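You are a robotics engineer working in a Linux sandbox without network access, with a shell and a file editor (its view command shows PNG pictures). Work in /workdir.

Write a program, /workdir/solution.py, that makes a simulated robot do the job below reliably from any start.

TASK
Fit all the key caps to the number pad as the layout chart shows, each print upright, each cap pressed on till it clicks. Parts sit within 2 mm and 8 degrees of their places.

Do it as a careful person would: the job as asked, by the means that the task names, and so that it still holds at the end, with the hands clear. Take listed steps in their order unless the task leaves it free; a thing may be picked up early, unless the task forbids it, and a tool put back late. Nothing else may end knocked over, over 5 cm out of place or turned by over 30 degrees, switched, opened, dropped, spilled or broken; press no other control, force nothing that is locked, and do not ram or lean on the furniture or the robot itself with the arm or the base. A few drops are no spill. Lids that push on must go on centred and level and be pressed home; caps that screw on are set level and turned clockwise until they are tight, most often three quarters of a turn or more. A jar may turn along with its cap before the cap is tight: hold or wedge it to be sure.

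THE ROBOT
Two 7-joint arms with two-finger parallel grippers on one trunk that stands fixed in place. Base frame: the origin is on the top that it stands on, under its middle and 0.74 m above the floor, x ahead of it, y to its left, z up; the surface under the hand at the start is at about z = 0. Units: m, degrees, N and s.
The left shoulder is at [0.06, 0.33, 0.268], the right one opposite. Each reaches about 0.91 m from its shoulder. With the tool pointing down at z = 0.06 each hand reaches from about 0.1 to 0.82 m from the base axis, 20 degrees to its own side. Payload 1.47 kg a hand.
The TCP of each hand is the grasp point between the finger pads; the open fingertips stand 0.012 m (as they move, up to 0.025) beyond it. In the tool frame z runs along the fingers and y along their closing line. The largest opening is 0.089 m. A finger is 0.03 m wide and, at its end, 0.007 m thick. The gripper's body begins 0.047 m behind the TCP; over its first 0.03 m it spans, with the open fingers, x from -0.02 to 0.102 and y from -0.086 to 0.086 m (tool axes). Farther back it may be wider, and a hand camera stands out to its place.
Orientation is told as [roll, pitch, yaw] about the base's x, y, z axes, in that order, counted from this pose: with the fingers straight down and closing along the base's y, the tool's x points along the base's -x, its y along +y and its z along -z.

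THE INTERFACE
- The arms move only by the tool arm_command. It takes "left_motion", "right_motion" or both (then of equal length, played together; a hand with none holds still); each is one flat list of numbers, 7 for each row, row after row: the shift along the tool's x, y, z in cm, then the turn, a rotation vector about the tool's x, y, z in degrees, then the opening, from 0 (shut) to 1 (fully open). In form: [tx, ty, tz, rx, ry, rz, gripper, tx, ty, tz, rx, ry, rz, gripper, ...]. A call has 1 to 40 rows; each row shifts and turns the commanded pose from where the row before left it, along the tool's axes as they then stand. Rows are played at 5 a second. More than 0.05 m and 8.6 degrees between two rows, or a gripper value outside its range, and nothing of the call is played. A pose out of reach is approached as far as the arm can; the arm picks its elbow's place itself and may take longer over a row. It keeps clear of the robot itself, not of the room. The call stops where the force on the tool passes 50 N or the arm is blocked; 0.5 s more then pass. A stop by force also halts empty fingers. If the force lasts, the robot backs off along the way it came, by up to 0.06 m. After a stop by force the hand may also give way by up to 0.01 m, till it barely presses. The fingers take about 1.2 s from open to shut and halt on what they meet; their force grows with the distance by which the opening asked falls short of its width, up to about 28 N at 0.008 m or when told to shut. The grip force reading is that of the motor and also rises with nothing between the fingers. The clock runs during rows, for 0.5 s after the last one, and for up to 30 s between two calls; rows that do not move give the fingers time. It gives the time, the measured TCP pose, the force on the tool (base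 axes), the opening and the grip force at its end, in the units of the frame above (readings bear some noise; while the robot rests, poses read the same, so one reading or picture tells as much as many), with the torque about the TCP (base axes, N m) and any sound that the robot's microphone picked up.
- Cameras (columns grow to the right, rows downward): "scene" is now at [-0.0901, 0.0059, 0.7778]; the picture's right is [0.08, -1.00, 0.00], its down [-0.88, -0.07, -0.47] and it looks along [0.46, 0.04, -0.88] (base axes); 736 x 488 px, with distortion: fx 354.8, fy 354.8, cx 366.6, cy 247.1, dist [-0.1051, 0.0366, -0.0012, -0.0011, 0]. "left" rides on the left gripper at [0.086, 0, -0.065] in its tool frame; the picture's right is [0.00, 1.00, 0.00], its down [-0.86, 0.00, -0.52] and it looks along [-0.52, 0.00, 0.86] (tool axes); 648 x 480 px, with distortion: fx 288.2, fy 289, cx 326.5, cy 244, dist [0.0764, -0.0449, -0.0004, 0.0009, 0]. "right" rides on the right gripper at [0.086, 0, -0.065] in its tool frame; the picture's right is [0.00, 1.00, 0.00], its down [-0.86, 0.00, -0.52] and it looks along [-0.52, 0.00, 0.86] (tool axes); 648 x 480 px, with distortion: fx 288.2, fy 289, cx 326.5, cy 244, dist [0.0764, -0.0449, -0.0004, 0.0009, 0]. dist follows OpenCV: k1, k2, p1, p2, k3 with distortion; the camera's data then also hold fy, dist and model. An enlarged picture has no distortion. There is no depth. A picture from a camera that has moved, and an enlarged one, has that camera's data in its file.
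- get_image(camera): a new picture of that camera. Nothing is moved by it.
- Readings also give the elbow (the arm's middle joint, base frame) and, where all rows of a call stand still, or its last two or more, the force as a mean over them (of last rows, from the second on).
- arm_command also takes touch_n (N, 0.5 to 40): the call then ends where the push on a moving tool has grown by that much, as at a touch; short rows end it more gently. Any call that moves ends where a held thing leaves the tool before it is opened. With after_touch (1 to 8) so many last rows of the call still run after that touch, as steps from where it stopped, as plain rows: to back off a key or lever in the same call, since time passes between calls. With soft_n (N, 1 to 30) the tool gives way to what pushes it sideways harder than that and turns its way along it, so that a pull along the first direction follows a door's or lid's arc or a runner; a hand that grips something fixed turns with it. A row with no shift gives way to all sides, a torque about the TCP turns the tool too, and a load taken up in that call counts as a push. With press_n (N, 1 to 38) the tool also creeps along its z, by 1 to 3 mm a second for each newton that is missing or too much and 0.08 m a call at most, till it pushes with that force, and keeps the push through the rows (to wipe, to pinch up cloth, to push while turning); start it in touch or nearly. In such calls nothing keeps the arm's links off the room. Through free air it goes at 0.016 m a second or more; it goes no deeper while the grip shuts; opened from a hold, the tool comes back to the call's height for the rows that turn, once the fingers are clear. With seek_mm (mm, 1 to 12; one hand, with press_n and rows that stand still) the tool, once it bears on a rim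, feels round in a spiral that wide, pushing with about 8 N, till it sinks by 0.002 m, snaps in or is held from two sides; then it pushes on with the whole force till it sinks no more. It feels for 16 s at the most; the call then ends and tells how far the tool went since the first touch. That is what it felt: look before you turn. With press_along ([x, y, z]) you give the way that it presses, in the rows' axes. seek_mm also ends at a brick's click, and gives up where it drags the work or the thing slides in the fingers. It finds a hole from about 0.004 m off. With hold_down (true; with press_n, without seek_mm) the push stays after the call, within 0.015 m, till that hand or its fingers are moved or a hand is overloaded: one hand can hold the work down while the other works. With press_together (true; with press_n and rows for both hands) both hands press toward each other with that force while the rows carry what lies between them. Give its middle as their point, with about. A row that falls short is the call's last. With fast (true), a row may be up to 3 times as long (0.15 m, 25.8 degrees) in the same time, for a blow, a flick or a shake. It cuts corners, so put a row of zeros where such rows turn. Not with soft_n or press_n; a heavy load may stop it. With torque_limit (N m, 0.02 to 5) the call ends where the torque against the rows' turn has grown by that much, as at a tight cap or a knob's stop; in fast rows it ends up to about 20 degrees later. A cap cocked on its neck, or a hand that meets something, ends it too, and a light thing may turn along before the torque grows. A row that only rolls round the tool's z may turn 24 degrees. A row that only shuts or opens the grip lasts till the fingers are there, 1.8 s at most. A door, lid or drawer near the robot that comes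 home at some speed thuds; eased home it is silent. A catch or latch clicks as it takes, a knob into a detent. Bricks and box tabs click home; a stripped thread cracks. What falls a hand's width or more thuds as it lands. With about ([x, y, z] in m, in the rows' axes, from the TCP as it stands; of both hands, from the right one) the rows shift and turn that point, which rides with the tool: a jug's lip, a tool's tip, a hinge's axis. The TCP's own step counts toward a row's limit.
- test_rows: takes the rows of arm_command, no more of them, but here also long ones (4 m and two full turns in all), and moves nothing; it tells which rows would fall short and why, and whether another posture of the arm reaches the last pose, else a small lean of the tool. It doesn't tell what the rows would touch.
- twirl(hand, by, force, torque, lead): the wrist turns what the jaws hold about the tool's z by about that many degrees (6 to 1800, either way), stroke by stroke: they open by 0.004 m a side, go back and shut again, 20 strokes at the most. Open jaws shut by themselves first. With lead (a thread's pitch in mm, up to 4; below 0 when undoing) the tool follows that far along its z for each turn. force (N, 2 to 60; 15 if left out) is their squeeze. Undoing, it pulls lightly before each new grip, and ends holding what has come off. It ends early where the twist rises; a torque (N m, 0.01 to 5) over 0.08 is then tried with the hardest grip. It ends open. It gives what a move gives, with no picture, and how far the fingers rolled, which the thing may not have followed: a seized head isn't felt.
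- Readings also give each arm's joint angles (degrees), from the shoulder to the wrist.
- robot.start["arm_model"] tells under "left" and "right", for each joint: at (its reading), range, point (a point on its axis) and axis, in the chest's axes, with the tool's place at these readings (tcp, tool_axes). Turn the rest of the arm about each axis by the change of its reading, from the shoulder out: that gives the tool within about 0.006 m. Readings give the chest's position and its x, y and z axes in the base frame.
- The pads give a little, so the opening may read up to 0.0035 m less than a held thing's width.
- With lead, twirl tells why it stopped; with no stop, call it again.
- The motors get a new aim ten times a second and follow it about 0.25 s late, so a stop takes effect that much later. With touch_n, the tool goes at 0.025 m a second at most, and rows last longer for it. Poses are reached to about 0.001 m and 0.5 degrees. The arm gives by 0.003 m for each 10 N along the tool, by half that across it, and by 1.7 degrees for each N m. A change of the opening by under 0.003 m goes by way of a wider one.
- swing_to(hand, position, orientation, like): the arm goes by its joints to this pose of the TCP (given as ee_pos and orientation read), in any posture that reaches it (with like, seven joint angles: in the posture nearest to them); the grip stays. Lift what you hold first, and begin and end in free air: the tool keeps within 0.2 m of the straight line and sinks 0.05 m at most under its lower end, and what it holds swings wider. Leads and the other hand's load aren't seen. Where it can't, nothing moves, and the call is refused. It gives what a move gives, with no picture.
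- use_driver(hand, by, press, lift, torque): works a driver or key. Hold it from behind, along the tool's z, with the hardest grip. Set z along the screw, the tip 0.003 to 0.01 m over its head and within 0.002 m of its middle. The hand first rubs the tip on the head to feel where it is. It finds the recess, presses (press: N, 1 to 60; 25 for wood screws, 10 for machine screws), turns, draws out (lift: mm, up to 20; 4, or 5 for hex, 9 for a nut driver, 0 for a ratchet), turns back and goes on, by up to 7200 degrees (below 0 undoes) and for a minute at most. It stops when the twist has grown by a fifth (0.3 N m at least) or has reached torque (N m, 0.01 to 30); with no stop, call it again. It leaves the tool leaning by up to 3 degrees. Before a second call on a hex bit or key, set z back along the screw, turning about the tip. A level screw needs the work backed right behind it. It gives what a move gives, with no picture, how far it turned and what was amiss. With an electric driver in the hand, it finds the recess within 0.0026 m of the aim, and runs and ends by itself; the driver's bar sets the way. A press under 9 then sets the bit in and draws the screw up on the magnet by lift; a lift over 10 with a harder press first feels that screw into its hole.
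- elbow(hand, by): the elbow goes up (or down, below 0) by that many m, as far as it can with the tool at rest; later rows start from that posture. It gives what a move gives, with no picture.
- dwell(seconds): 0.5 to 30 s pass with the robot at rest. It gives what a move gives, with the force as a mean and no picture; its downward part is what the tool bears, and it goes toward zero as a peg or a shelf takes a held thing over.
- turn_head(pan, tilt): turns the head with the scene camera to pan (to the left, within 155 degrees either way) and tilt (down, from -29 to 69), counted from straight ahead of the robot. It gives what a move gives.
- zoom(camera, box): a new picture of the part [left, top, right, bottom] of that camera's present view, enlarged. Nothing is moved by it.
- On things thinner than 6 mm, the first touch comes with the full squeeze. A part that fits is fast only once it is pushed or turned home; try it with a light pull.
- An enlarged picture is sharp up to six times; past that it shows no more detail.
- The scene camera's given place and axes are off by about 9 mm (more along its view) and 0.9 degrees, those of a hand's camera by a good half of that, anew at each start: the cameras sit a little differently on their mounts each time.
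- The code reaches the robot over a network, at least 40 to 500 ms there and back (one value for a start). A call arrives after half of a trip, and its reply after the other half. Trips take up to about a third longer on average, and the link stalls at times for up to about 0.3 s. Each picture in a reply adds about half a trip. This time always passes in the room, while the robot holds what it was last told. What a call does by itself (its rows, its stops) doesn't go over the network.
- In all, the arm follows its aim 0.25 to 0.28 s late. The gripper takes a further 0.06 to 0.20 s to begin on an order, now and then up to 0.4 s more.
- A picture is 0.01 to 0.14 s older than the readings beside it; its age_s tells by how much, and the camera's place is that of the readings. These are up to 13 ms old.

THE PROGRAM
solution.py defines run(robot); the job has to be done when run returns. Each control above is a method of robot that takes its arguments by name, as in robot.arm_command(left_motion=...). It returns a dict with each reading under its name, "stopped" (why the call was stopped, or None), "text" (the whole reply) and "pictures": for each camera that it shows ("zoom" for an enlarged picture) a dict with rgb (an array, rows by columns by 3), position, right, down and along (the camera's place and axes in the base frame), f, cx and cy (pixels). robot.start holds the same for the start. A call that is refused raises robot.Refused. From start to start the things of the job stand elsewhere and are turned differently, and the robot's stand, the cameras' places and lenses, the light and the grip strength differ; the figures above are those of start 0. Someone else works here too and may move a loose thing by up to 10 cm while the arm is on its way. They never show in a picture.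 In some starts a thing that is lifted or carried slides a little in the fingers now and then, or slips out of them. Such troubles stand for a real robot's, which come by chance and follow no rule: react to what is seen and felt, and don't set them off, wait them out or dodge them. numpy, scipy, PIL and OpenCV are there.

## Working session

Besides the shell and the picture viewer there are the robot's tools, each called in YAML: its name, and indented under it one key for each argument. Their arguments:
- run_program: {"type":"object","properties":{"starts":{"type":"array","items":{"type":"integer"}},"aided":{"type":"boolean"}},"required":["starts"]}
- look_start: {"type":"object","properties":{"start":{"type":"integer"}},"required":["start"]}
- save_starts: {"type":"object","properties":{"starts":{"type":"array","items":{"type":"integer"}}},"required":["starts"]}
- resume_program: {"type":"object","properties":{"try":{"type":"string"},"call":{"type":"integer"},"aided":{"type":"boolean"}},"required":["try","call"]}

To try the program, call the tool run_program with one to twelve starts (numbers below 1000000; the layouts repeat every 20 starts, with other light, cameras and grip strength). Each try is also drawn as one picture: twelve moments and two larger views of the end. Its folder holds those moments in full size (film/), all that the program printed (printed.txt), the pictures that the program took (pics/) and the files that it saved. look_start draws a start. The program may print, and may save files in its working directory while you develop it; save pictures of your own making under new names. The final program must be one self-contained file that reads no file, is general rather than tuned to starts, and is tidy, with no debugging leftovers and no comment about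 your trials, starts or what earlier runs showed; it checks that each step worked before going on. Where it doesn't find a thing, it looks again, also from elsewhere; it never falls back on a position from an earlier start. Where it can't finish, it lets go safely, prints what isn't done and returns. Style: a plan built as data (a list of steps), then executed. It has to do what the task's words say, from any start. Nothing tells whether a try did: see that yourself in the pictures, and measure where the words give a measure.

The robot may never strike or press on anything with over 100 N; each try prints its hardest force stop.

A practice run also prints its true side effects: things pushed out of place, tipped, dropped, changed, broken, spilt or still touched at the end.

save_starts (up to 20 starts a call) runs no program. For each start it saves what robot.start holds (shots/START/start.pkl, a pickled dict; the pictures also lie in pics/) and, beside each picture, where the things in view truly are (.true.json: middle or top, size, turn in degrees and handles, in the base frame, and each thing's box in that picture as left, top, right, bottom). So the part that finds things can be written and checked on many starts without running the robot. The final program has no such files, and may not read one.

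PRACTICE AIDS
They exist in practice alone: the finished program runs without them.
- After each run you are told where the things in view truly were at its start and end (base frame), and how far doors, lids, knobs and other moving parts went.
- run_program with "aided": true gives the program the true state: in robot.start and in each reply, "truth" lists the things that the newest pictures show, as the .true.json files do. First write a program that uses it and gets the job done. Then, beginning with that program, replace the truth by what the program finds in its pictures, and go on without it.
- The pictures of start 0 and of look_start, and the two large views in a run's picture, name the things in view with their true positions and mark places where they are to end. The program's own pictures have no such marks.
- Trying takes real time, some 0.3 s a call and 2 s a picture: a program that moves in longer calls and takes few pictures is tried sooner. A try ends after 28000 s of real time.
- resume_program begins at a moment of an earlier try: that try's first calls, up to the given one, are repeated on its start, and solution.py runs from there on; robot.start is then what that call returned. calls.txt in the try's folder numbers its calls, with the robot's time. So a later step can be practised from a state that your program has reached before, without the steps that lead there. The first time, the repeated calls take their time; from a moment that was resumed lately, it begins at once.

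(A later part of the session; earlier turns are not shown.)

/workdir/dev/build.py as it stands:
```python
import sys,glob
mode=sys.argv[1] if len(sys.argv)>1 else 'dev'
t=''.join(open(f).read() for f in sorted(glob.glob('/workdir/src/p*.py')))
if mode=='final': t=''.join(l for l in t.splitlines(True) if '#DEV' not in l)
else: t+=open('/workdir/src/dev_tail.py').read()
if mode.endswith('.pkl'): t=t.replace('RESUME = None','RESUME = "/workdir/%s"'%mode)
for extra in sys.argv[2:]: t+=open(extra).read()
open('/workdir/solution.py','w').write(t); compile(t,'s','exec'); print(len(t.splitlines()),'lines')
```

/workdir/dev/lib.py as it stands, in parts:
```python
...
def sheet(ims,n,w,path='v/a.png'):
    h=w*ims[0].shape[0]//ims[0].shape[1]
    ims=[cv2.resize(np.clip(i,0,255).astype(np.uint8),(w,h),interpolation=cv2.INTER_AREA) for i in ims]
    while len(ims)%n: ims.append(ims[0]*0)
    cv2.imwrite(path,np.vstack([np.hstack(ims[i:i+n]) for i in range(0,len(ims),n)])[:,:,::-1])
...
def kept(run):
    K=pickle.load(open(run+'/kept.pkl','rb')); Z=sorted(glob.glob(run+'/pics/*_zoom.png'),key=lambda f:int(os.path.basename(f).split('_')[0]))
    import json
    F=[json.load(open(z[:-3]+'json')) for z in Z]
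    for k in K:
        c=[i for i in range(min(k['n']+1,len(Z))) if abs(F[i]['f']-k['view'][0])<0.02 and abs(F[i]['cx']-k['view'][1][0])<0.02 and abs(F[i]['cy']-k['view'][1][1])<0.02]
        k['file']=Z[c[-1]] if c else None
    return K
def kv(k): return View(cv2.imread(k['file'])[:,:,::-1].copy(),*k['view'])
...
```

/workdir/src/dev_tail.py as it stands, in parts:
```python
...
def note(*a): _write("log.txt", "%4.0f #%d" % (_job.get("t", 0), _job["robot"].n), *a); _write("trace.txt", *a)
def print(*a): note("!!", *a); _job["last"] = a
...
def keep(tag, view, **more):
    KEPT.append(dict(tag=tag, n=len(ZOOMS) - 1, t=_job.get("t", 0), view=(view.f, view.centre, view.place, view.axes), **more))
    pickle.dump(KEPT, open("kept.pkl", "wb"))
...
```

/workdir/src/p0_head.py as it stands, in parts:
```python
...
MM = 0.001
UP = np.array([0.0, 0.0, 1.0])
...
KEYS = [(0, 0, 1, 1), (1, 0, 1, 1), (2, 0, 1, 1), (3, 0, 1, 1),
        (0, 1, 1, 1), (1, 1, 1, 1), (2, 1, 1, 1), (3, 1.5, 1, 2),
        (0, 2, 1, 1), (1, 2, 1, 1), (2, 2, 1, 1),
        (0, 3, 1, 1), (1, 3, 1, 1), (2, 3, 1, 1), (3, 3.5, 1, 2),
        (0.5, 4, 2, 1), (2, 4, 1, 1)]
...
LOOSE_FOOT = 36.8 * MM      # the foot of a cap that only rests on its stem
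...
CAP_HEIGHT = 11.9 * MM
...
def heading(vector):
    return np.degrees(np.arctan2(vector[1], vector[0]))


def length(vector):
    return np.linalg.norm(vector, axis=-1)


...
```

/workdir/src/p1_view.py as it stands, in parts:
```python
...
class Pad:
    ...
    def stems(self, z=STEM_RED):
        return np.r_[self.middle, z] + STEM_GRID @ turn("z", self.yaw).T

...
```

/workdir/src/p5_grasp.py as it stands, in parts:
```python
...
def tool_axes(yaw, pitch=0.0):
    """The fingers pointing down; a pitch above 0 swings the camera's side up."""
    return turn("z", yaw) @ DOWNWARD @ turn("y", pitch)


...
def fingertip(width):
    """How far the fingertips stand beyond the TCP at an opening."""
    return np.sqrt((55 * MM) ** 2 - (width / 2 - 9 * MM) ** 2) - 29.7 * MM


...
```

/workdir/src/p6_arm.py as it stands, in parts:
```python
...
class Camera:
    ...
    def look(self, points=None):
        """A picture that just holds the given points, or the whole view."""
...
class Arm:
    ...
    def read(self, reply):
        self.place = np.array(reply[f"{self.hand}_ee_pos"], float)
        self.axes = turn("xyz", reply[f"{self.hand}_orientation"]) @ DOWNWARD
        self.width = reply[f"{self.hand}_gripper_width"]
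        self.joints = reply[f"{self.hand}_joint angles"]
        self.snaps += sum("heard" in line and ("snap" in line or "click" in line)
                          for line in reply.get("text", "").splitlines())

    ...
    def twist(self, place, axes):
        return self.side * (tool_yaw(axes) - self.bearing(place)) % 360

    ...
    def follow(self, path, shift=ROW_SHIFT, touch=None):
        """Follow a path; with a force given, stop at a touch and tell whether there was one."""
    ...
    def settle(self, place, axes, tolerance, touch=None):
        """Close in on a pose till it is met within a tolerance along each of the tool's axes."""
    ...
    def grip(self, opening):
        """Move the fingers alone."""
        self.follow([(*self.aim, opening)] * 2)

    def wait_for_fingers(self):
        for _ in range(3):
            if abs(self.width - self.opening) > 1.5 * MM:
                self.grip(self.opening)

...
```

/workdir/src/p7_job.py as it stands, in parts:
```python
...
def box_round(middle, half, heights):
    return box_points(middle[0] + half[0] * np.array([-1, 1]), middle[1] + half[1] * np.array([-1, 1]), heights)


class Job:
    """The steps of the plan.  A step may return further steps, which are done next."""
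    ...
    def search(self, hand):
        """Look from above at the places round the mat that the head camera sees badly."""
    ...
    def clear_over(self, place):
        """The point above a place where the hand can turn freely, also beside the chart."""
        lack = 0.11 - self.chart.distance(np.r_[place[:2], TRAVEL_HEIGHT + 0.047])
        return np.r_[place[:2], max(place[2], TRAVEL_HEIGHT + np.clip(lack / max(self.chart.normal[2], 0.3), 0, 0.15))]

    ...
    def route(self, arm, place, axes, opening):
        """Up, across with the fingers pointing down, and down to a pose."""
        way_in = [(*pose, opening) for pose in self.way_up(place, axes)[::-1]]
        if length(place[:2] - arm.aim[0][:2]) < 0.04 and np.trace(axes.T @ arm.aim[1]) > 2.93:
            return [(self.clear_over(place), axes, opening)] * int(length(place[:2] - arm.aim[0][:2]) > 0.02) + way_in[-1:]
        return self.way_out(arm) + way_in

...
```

View /workdir/v/a.png

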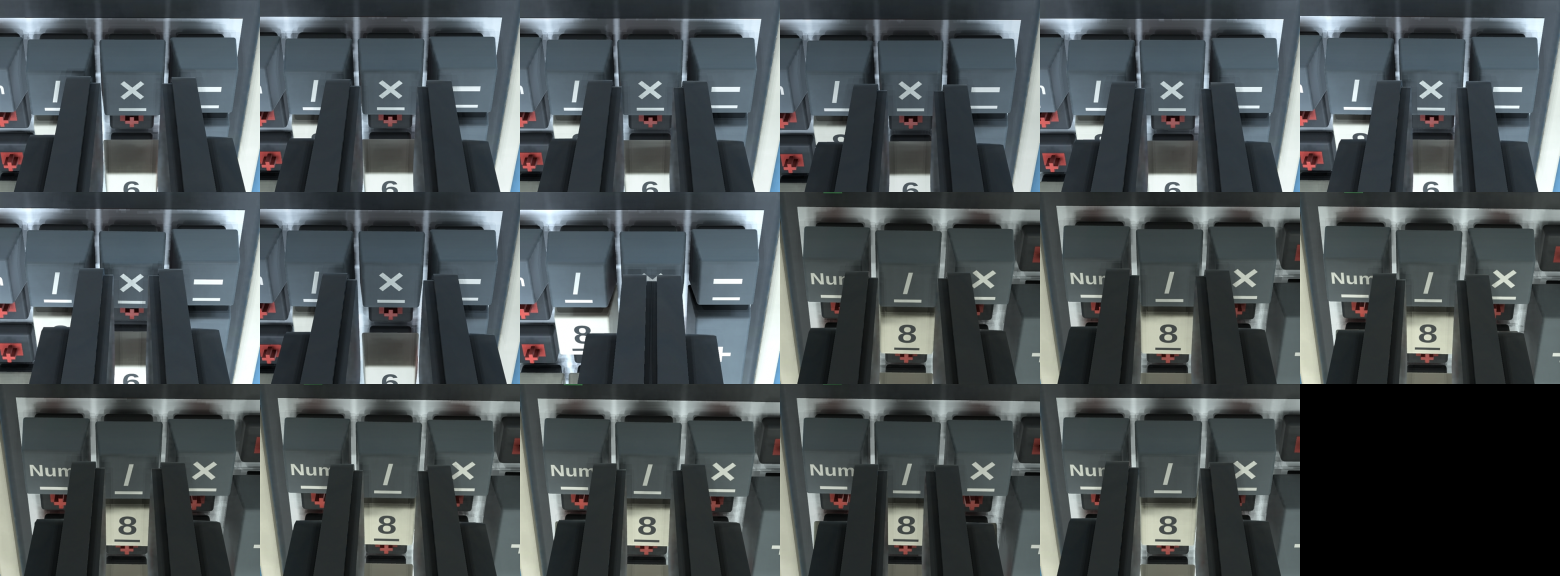

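```bash
cd /workdir; cat > dev/rolled.py <<'E'
_press = Job.press
class _Done(BaseException): pass
def _exp(self, hand, key):
    c, r, w, h = KEYS[key]
    at = {k[:2]: i for i, k in enumerate(KEYS) if i in self.fitted}
    ways = [(dc, dr) for dc, dr in ((1, 0), (0, 1), (-1, 0), (0, -1)) if (c + dc, r + dr) in at and all(length(np.array([c - dc, r - dr]) - k) > 1.2 for k in at)]
    if (w, h) != (1, 1) or not ways or key in self.clicked: return _press(self, hand, key)
    arm = self.arms[hand]
    toward = self.pad.stems()[at[c + ways[0][0], r + ways[0][1]]] - self.pad.stems()[key]; toward /= length(toward)
    flat = min((tool_axes(heading(toward) + s) for s in (90, 270)), key=lambda a: abs(arm.twist(arm.place, a) - 180))
    top = self.pad.stems(LOOSE_FOOT + CAP_HEIGHT)[key]
    for roll, asked in ((10, 0), (10, 12), (15, 0), (15, 12), (22, 0), (22, 12), (30, 0), (30, 12)):
        o = 21 * MM
        axes = Rotation.from_rotvec(np.radians(roll) * np.cross(toward, UP)).as_matrix() @ flat
        edge = top + toward * 11.75 * MM - 0.8 * MM * UP
        centre = top - 2 * MM * UP
        tip = centre + axes[:, 2] * ((edge - centre) @ axes[:, 2])
        place = tip - fingertip(o) * axes[:, 2]
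        back = -axes[:, 2] * MM
        arm.follow(self.route(arm, place + 14 * back, axes, o)); arm.wait_for_fingers()
        arm.follow([(place + 9 * back, axes, o)]); arm.settle(place + 9 * back, axes, np.array([1, .5, 1]) * MM)
        felt = arm.follow([(place - 2 * back, axes, o)], 1 * MM, touch=2)
        z = (arm.place - place) @ axes * 1000
        try:
            arm.grip(asked * MM); w1 = arm.width
            arm.follow([(arm.aim[0] + 12 * MM * UP, axes, asked * MM)], 2 * MM, touch=8); w2 = arm.width
            v = arm.camera.look(box_round(top, (0.025, 0.025), [top[2], top[2] + 0.01])); keep("exp", v)
            note("EXP roll", roll, "asked", asked, felt, z, "w", w1, w2, "snaps", arm.snaps)
            arm.follow([(place, axes, asked * MM)], 1 * MM, touch=2)
        except Slip as e: note("EXP slip", roll, asked, z, arm.width)
        arm.grip(o)
        arm.follow([(place + 20 * back, axes, o)])
        v = arm.camera.look(box_round(top, (0.025, 0.025), [top[2], top[2] + 0.01])); keep("exp", v)
    arm.follow([(self.clear_over(place), axes, o)])
    raise _Done
Job.press = _exp
_run = run
def run(robot):
    try: _run(robot)
    except _Done: pass
E
python dev/build.py dev dev/rolled.py
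```

```text
1905 lines
```

run_program:
  starts: [302,318]

```text
start 302: the program ran to its end; ended at 457 s after 320 calls; force stops 0; side effects: none; picture: runs/022_start302/film.png
truly, at the start (base frame, m): key cap middle [0.199, 0.156, 0.02], turned 42.0 degrees; key cap middle [0.393, 0.269, 0.02], turned 86.0 degrees; key cap middle [0.468, -0.004, 0.02], turned 67.0 degrees; key cap middle [0.352, 0.231, 0.02], turned 119.0 degrees; key cap middle [0.443, -0.258, 0.02], turned -112.0 degrees; key cap middle [0.485, 0.309, 0.02], turned 54.0 degrees; key cap middle [0.44, -0.136, 0.02], turned -101.0 degrees; key cap middle [0.262, 0.178, 0.02], turned -1.0 degrees; key cap middle [0.501, -0.174, 0.02], turned -120.0 degrees; key cap middle [0.206, -0.155, 0.02], turned -32.0 degrees; key cap middle [0.428, 0.288, 0.02], turned -105.0 degrees; key cap middle [0.461, 0.366, 0.02], turned -125.0 degrees; key cap middle [0.239, 0.045, 0.02], turned -30.0 degrees; key cap middle [0.271, -0.266, 0.02], turned -45.0 degrees; key cap middle [0.492, 0.092, 0.02], turned 69.0 degrees; key cap middle [0.192, -0.003, 0.02], turned 67.0 degrees
truly, at the end (base frame, m): key cap middle [0.384, 0.059, 0.042], turned -90.0 degrees; key cap middle [0.468, -0.004, 0.02], turned 67.0 degrees; key cap middle [0.384, 0.021, 0.042], turned -87.0 degrees; key cap middle [0.443, -0.258, 0.02], turned -112.0 degrees; key cap middle [0.365, 0.059, 0.042], turned -90.0 degrees; key cap middle [0.44, -0.136, 0.02], turned -101.0 degrees; key cap middle [0.355, 0.021, 0.042], turned -90.0 degrees; key cap middle [0.501, -0.174, 0.02], turned -120.0 degrees; key cap middle [0.206, -0.155, 0.02], turned -32.0 degrees; key cap middle [0.346, 0.04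, 0.043], turned -90.0 degrees; key cap middle [0.326, 0.078, 0.042], turned -92.0 degrees; key cap middle [0.326, 0.059, 0.042], turned -90.0 degrees; key cap middle [0.271, -0.266, 0.02], turned -45.0 degrees; key cap middle [0.343, 0.2, 0.02], turned 68.0 degrees; key cap middle [0.192, -0.003, 0.02], turned 67.0 degrees; key cap middle [0.377, -0.058, 0.02], turned 132.0 degrees

start 318: the program ran to its end; ended at 358 s after 243 calls; force stops 0; side effects: none; picture: runs/022_start318/film.png
truly, at the start (base frame, m): key cap middle [0.325, 0.136, 0.02], turned -63.0 degrees; key cap middle [0.316, -0.043, 0.02], turned 119.0 degrees; key cap middle [0.366, 0.163, 0.02], turned -150.0 degrees; key cap middle [0.215, 0.308, 0.02], turned -1.0 degrees; key cap middle [0.48, -0.11, 0.02], turned -78.0 degrees; key cap middle [0.28, 0.351, 0.02], turned -41.0 degrees; key cap middle [0.267, -0.02, 0.02], turned 82.0 degrees; key cap middle [0.171, 0.096, 0.016], turned 80.0 degrees; key cap middle [0.466, 0.044, 0.02], turned -147.0 degrees; key cap middle [0.401, 0.217, 0.02], turned 67.0 degrees; key cap middle [0.216, 0.005, 0.02], turned 87.0 degrees; key cap middle [0.423, 0.37, 0.02], turned -166.0 degrees; key cap middle [0.221, 0.091, 0.02], turned 157.0 degrees; key cap middle [0.339, -0.205, 0.02], turned -34.0 degrees; key cap middle [0.208, -0.236, 0.02], turned -56.0 degrees; key cap middle [0.286, -0.273, 0.02], turned 141.0 degrees
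truly, at the end (base frame, m): key cap middle [0.383, 0.078, 0.042], turned -90.0 degrees; key cap middle [0.316, -0.043, 0.02], turned 119.0 degrees; key cap middle [0.383, 0.04, 0.042], turned -90.0 degrees; key cap middle [0.215, 0.308, 0.02], turned -1.0 degrees; key cap middle [0.48, -0.11, 0.02], turned -78.0 degrees; key cap middle [0.28, 0.351, 0.02], turned -41.0 degrees; key cap middle [0.267, -0.02, 0.02], turned 82.0 degrees; key cap middle [0.17, 0.096, 0.016], turned 81.0 degrees; key cap middle [0.344, 0.078, 0.042], turned -90.0 degrees; key cap middle [0.344, 0.059, 0.042], turned -90.0 degrees; key cap middle [0.344, 0.04, 0.042], turned -90.0 degrees; key cap middle [0.423, 0.37, 0.02], turned -166.0 degrees; key cap middle [0.325, 0.059, 0.042], turned -89.0 degrees; key cap middle [0.339, -0.205, 0.02], turned -34.0 degrees; key cap middle [0.208, -0.236, 0.02], turned -56.0 degrees; key cap middle [0.286, -0.273, 0.02], turned 141.0 degrees
```

```bash
cd /workdir; grep -h EXP runs/022_*/log.txt; python - <<'E'
exec(open('dev/lib.py').read())
ims=[]
for r in ('302','318'):
    ims+=[kv(k).rgb for k in kept('runs/022_start'+r) if k['tag']=='exp']
sheet(ims,8,220)
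E
```

```text
 374 #258 EXP slip 10 0 [-0.43  0.47  0.13] 0.0
 386 #267 EXP roll 10 asked 12 True [ 0.07 -0.22  0.01] w 0.0121 0.012 snaps 8
 400 #276 EXP slip 15 0 [ 0.57 -0.05  0.19] 0.0
 410 #284 EXP slip 15 12 [-1.23  0.1   0.03] 0.0121
 421 #292 EXP slip 22 0 [-1.44 -0.53  0.21] 0.0
 431 #300 EXP slip 22 12 [-0.34 -0.9   0.06] 0.0119
 442 #308 EXP slip 30 0 [ 0.56 -1.   -0.34] 0.0002
 453 #316 EXP slip 30 12 [-0.64 -1.01 -0.11] 0.0121
 261 #173 EXP roll 10 asked 0 True [ 0.82 -0.34  0.19] w 0.0001 0.0001 snaps 5
 276 #183 EXP roll 10 asked 12 True [-0.48 -0.47 -0.24] w 0.0123 0.0118 snaps 5
 292 #193 EXP roll 15 asked 0 True [-0.28 -0.43  0.09] w 0.0001 0.0001 snaps 5
 309 #206 EXP roll 15 asked 12 True [-0.18 -0.53  0.07] w 0.0128 0.012 snaps 5
 323 #215 EXP slip 22 0 [0.42 0.27 0.64] 0.0
 334 #223 EXP slip 22 12 [ 0.33 -0.39  0.15] 0.0119
 343 #230 EXP slip 30 0 [-0.47 -0.79 -1.49] 0.0
 354 #239 EXP slip 30 12 [ 0.03 -0.18 -1.14] 0.012
```

View /workdir/v/a.png

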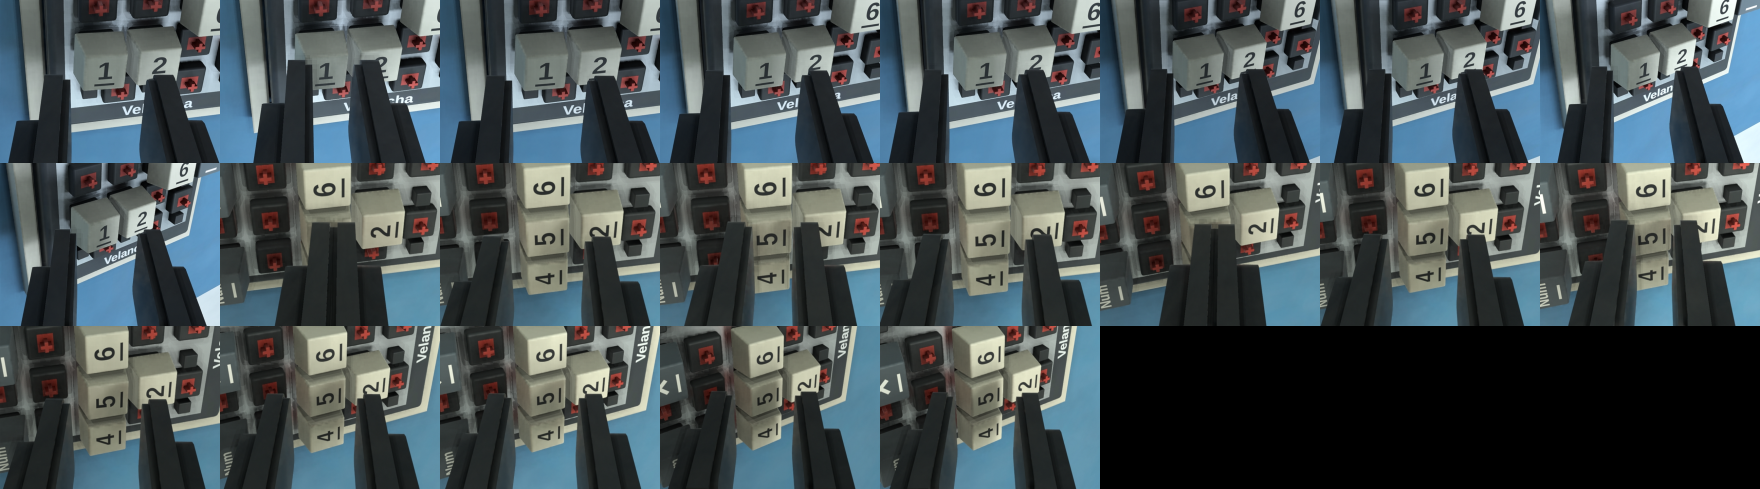

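```bash
cd /workdir; python - <<'E'
import re,glob
for r in sorted(glob.glob('runs/020_*')):
    L=open(r+'/log.txt').read().splitlines()
    for i,l in enumerate(L):
        if 'stray (' in l and i+2<len(L):
            j=i+1
            while j<len(L) and ('test' in L[j] or 'second cap' in L[j]): j+=1
            if 'grasp' in L[j]:
                k=j+1
                while 'test' in L[k]: k+=1
                t=re.search(r'\]\), (\d+), ([\d.]+)',l); z=re.search(r', +([\d.]+) *\]\)',l).group(1)
                print(r[-3:],'z',z,'tilt',t.group(1),t.group(2),re.sub(r' +',' ',L[j].split('grasp ')[1])[:60],'=>',re.sub(r' +',' ',L[k])[10:52])
E
```

```text
300 z 43.5 tilt 10 0.75 cost 0.9 yaw -181 pitch 0 [-6. -0. 23.67] 25 -10 key 1 => put down [359.91 166.43 14. ] yaw -179 pit
300 z 44.71 tilt 82 1.08 cost 4.9 yaw -81 pitch -20 [ 3. 0. 25.73] 44 45 key None => put down [ 402.35 -129.99 14. ] yaw -90 pi
300 z 41.15 tilt 1 0.84 cost 7.7 yaw -91 pitch 30 [-12. -0. 27.08] 25 30 key 13 => put down [277.98 166.02 14. ] yaw -97 pitc
300 z 46.94 tilt 20 0.91 cost 1.2 yaw -177 pitch 0 [ 0. 0. 27.76] 25 -20 key None => put down [ 402.67 -195.91 14. ] yaw -189 p
302 z 42.78 tilt 6 0.82 cost 6.4 yaw -92 pitch 30 [-9. -0. 27.95] 25 25 key 2 => put down [360.67 181.37 14. ] yaw -86 pitc
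302 z 40.49 tilt 16 0.71 cost 17.3 yaw -178 pitch 0 [ 0. -0. 30.93] 20 15 key None => !! Step pick: the fingers shut to 0 mm, no
302 z 37.69 tilt 19 1.04 cost 0.1 yaw -108 pitch 0 [-0. -0. 27.68] 25 0 key None => put down [360.67 214.12 14. ] yaw -81 pitc
302 z 45.61 tilt 8 0.58 cost 5.4 yaw -181 pitch 0 [-3. 0. 29.86] 25 5 key 16 => !! Step pick: the fingers shut to 0 mm, no
302 z 43.38 tilt 2 0.65 cost 9.8 yaw 90 pitch 0 [ 0. 0. 29.59] 20 0 key None => !! Step pick: the fingers shut to 0 mm, no
302 z 41.97 tilt 9 0.69 cost 18.3 yaw -180 pitch 0 [ 0. 0. 30.72] 20 5 key 9 => !! Step pick: the fingers shut to 0 mm, no
302 z 42.51 tilt 5 0.78 cost 12.2 yaw -91 pitch 0 [ 0. 0. 29.98] 20 0 key 9 => !! Step pick: the fingers shut to 0 mm, no
302 z 46.75 tilt 27 0.55 cost 3.3 yaw 3 pitch 0 [ 0. 0. 28.42] 25 -20 key None => !! Step pick: the fingers shut to 0 mm, no
302 z 42.24 tilt 16 0.68 cost 15.4 yaw -269 pitch 0 [ 0. 0. 30.77] 20 15 key None => !! Step pick: the fingers shut to 0 mm, no
302 z 41.5 tilt 22 0.67 cost 19.9 yaw 90 pitch 0 [ 0. 0. 31.6] 20 20 key None => !! Step pick: the fingers shut to 0 mm, no
302 z 41.53 tilt 6 0.78 cost 26.3 yaw -181 pitch 30 [-9. 0. 32.46] 20 35 key 9 => !! Step pick: the fingers shut to 0 mm, no
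302 z 43.54 tilt 12 0.62 cost 10.3 yaw -268 pitch 0 [-3. -0. 29.96] 20 -10 key None => !! Step pick: the fingers shut to 0 mm, no
302 z 41.83 tilt 22 0.67 cost 18.1 yaw -92 pitch 0 [ 0. 0. 31.39] 20 20 key None =>  !! Step pick: the fingers met something o
302 z 42.82 tilt 0 0.84 cost 11.1 yaw -179 pitch 0 [ 0. 0. 30.13] 20 0 key 9 =>  !! Step pick: the fingers shut to 0 mm, n
302 z 42.36 tilt 6 0.69 cost 11.3 yaw -90 pitch 0 [ 6. -0. 30.56] 20 0 key None =>  !! Step pick: the fingers met something o
302 z 42.52 tilt 0 0.89 cost 9.9 yaw -270 pitch 0 [ 0. 0. 30.16] 20 0 key None =>  !! Step pick: the fingers shut to 0 mm, n
302 z 42.66 tilt 8 0.67 cost 11.4 yaw 0 pitch 0 [ 0. 0. 29.83] 20 -5 key 9 =>  !! Step pick: the fingers met something o
302 z 42.88 tilt 1 0.84 cost 12.2 yaw -269 pitch 0 [ 3. 0. 30.22] 20 0 key 9 =>  !! Step pick: the fingers shut to 0 mm, n
310 z 42.74 tilt 2 0.87 cost 12.2 yaw -178 pitch 0 [ 0. 0. 30.26] 20 0 key 1 => !! Step pick: the fingers shut to 0 mm, no
310 z 43.17 tilt 4 0.87 cost 10.2 yaw -89 pitch 0 [ 0. 0. 29.81] 20 0 key 1 => !! Step pick: the fingers shut to 0 mm, no
310 z 43.16 tilt 1 0.86 cost 10.5 yaw -269 pitch 0 [ 0. 0. 30.13] 20 0 key 1 => !! Step pick: the fingers shut to 0 mm, no
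310 z 43.22 tilt 1 0.87 cost 10.2 yaw 2 pitch 0 [ 0. 0. 29.43] 20 0 key 1 => !! Step pick: the fingers shut to 0 mm, no
310 z 43.99 tilt 5 0.64 cost 12.2 yaw -180 pitch -20 [-0. -0. 29.58] 20 -20 key 1 => !! Step pick: the cap slipped out of the f
310 z 52.42 tilt 20 0.51 cost 0.4 yaw -175 pitch 0 [-3. -0. 22.93] 25 -5 key None => !! Step pick: the fingers met something on
310 z 37.69 tilt 6 0.56 cost 0.9 yaw -89 pitch 0 [ 0. 0. 28.73] 25 0 key None => !! Step pick: the fingers shut to 0 mm, no
310 z 49.91 tilt 24 0.59 cost 4.9 yaw 89 pitch -0 [15. -0. 30.12] 25 10 key None => !! Step pick: the fingers shut to 0 mm, no
315 z 45.53 tilt 80 0.81 cost 5.9 yaw -179 pitch 0 [-3. 0. 29.57] 25 60 key None => put down [ 360.37 -179.58 14. ] yaw -213 p
315 z 42.61 tilt 9 0.74 cost 9.2 yaw 85 pitch 0 [ 3. 0. 31.05] 20 10 key None => !! Step pick: the fingers shut to 0 mm, no
315 z 43.29 tilt 18 0.61 cost 4.7 yaw -92 pitch 0 [-3. 0. 31.98] 25 -15 key None =>  !! Step pick: the fingers shut to 0 mm, n
315 z 43.04 tilt 15 0.68 cost 27.7 yaw -268 pitch 44 [-6. 0. 40.4] 20 55 key None =>  !! Step pick: the fingers shut to 0 mm, n
317 z 43.19 tilt 1 0.84 cost -5.3 yaw -179 pitch 0 [ 6. -0. 27.86] 20 None key 12 => held [-0.24 0.02 0.01] lean 3.9 score 0.85
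317 z 45.78 tilt 15 0.73 cost 7.2 yaw -88 pitch -20 [ 9. -0. 26.52] 20 -10 key None => put down [ 360.79 -213.6 14. ] yaw -99 pit
317 z 42.31 tilt 2 0.89 cost -5.0 yaw -178 pitch 0 [-6. 0. 27.96] 20 None key 3 => held [-0.73 0.05 -0.01] lean 2.6 score 0.8
317 z 49.84 tilt 65 0.8 cost 2.0 yaw -262 pitch 0 [-6. 0. 25.83] 25 55 key None => put down [320.16 178.8 14. ] yaw 90 pitch 
318 z 47.85 tilt 21 0.66 cost 8.2 yaw -265 pitch -0 [-0. 0. 29.61] 20 15 key None => !! Step pick: the fingers shut to 0 mm, no
318 z 42.63 tilt 9 0.73 cost 11.9 yaw -269 pitch 0 [ 0. 0. 29.94] 20 5 key 13 => !! Step pick: the fingers shut to 0 mm, no
318 z 48.83 tilt 5 0.7 cost 0.6 yaw -180 pitch 0 [ 0. 0. 26.14] 25 -5 key None => !! Step pick: the fingers shut to 0 mm, no
318 z 44.39 tilt 2 0.77 cost 7.8 yaw 0 pitch 0 [ 0. 0. 29.49] 20 0 key 13 => !! Step pick: the fingers shut to 0 mm, no
318 z 42.18 tilt 13 0.73 cost 14.3 yaw -89 pitch 0 [ 0. 0. 30.38] 20 -10 key None => !! Step pick: the fingers shut to 0 mm, no
318 z 48.16 tilt 5 0.64 cost 1.1 yaw -181 pitch 0 [ 0. 0. 27.54] 25 0 key None => !! Step pick: the fingers shut to 0 mm, no
318 z 42.93 tilt 4 0.79 cost 10.6 yaw 89 pitch 0 [ 0. 0. 29.85] 20 5 key 13 => !! Step pick: the fingers shut to 0 mm, no
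318 z 42.79 tilt 12 0.71 cost 13.0 yaw -89 pitch 0 [ 0. 0. 30.35] 20 -10 key None => !! Step pick: the fingers shut to 0 mm, no
```

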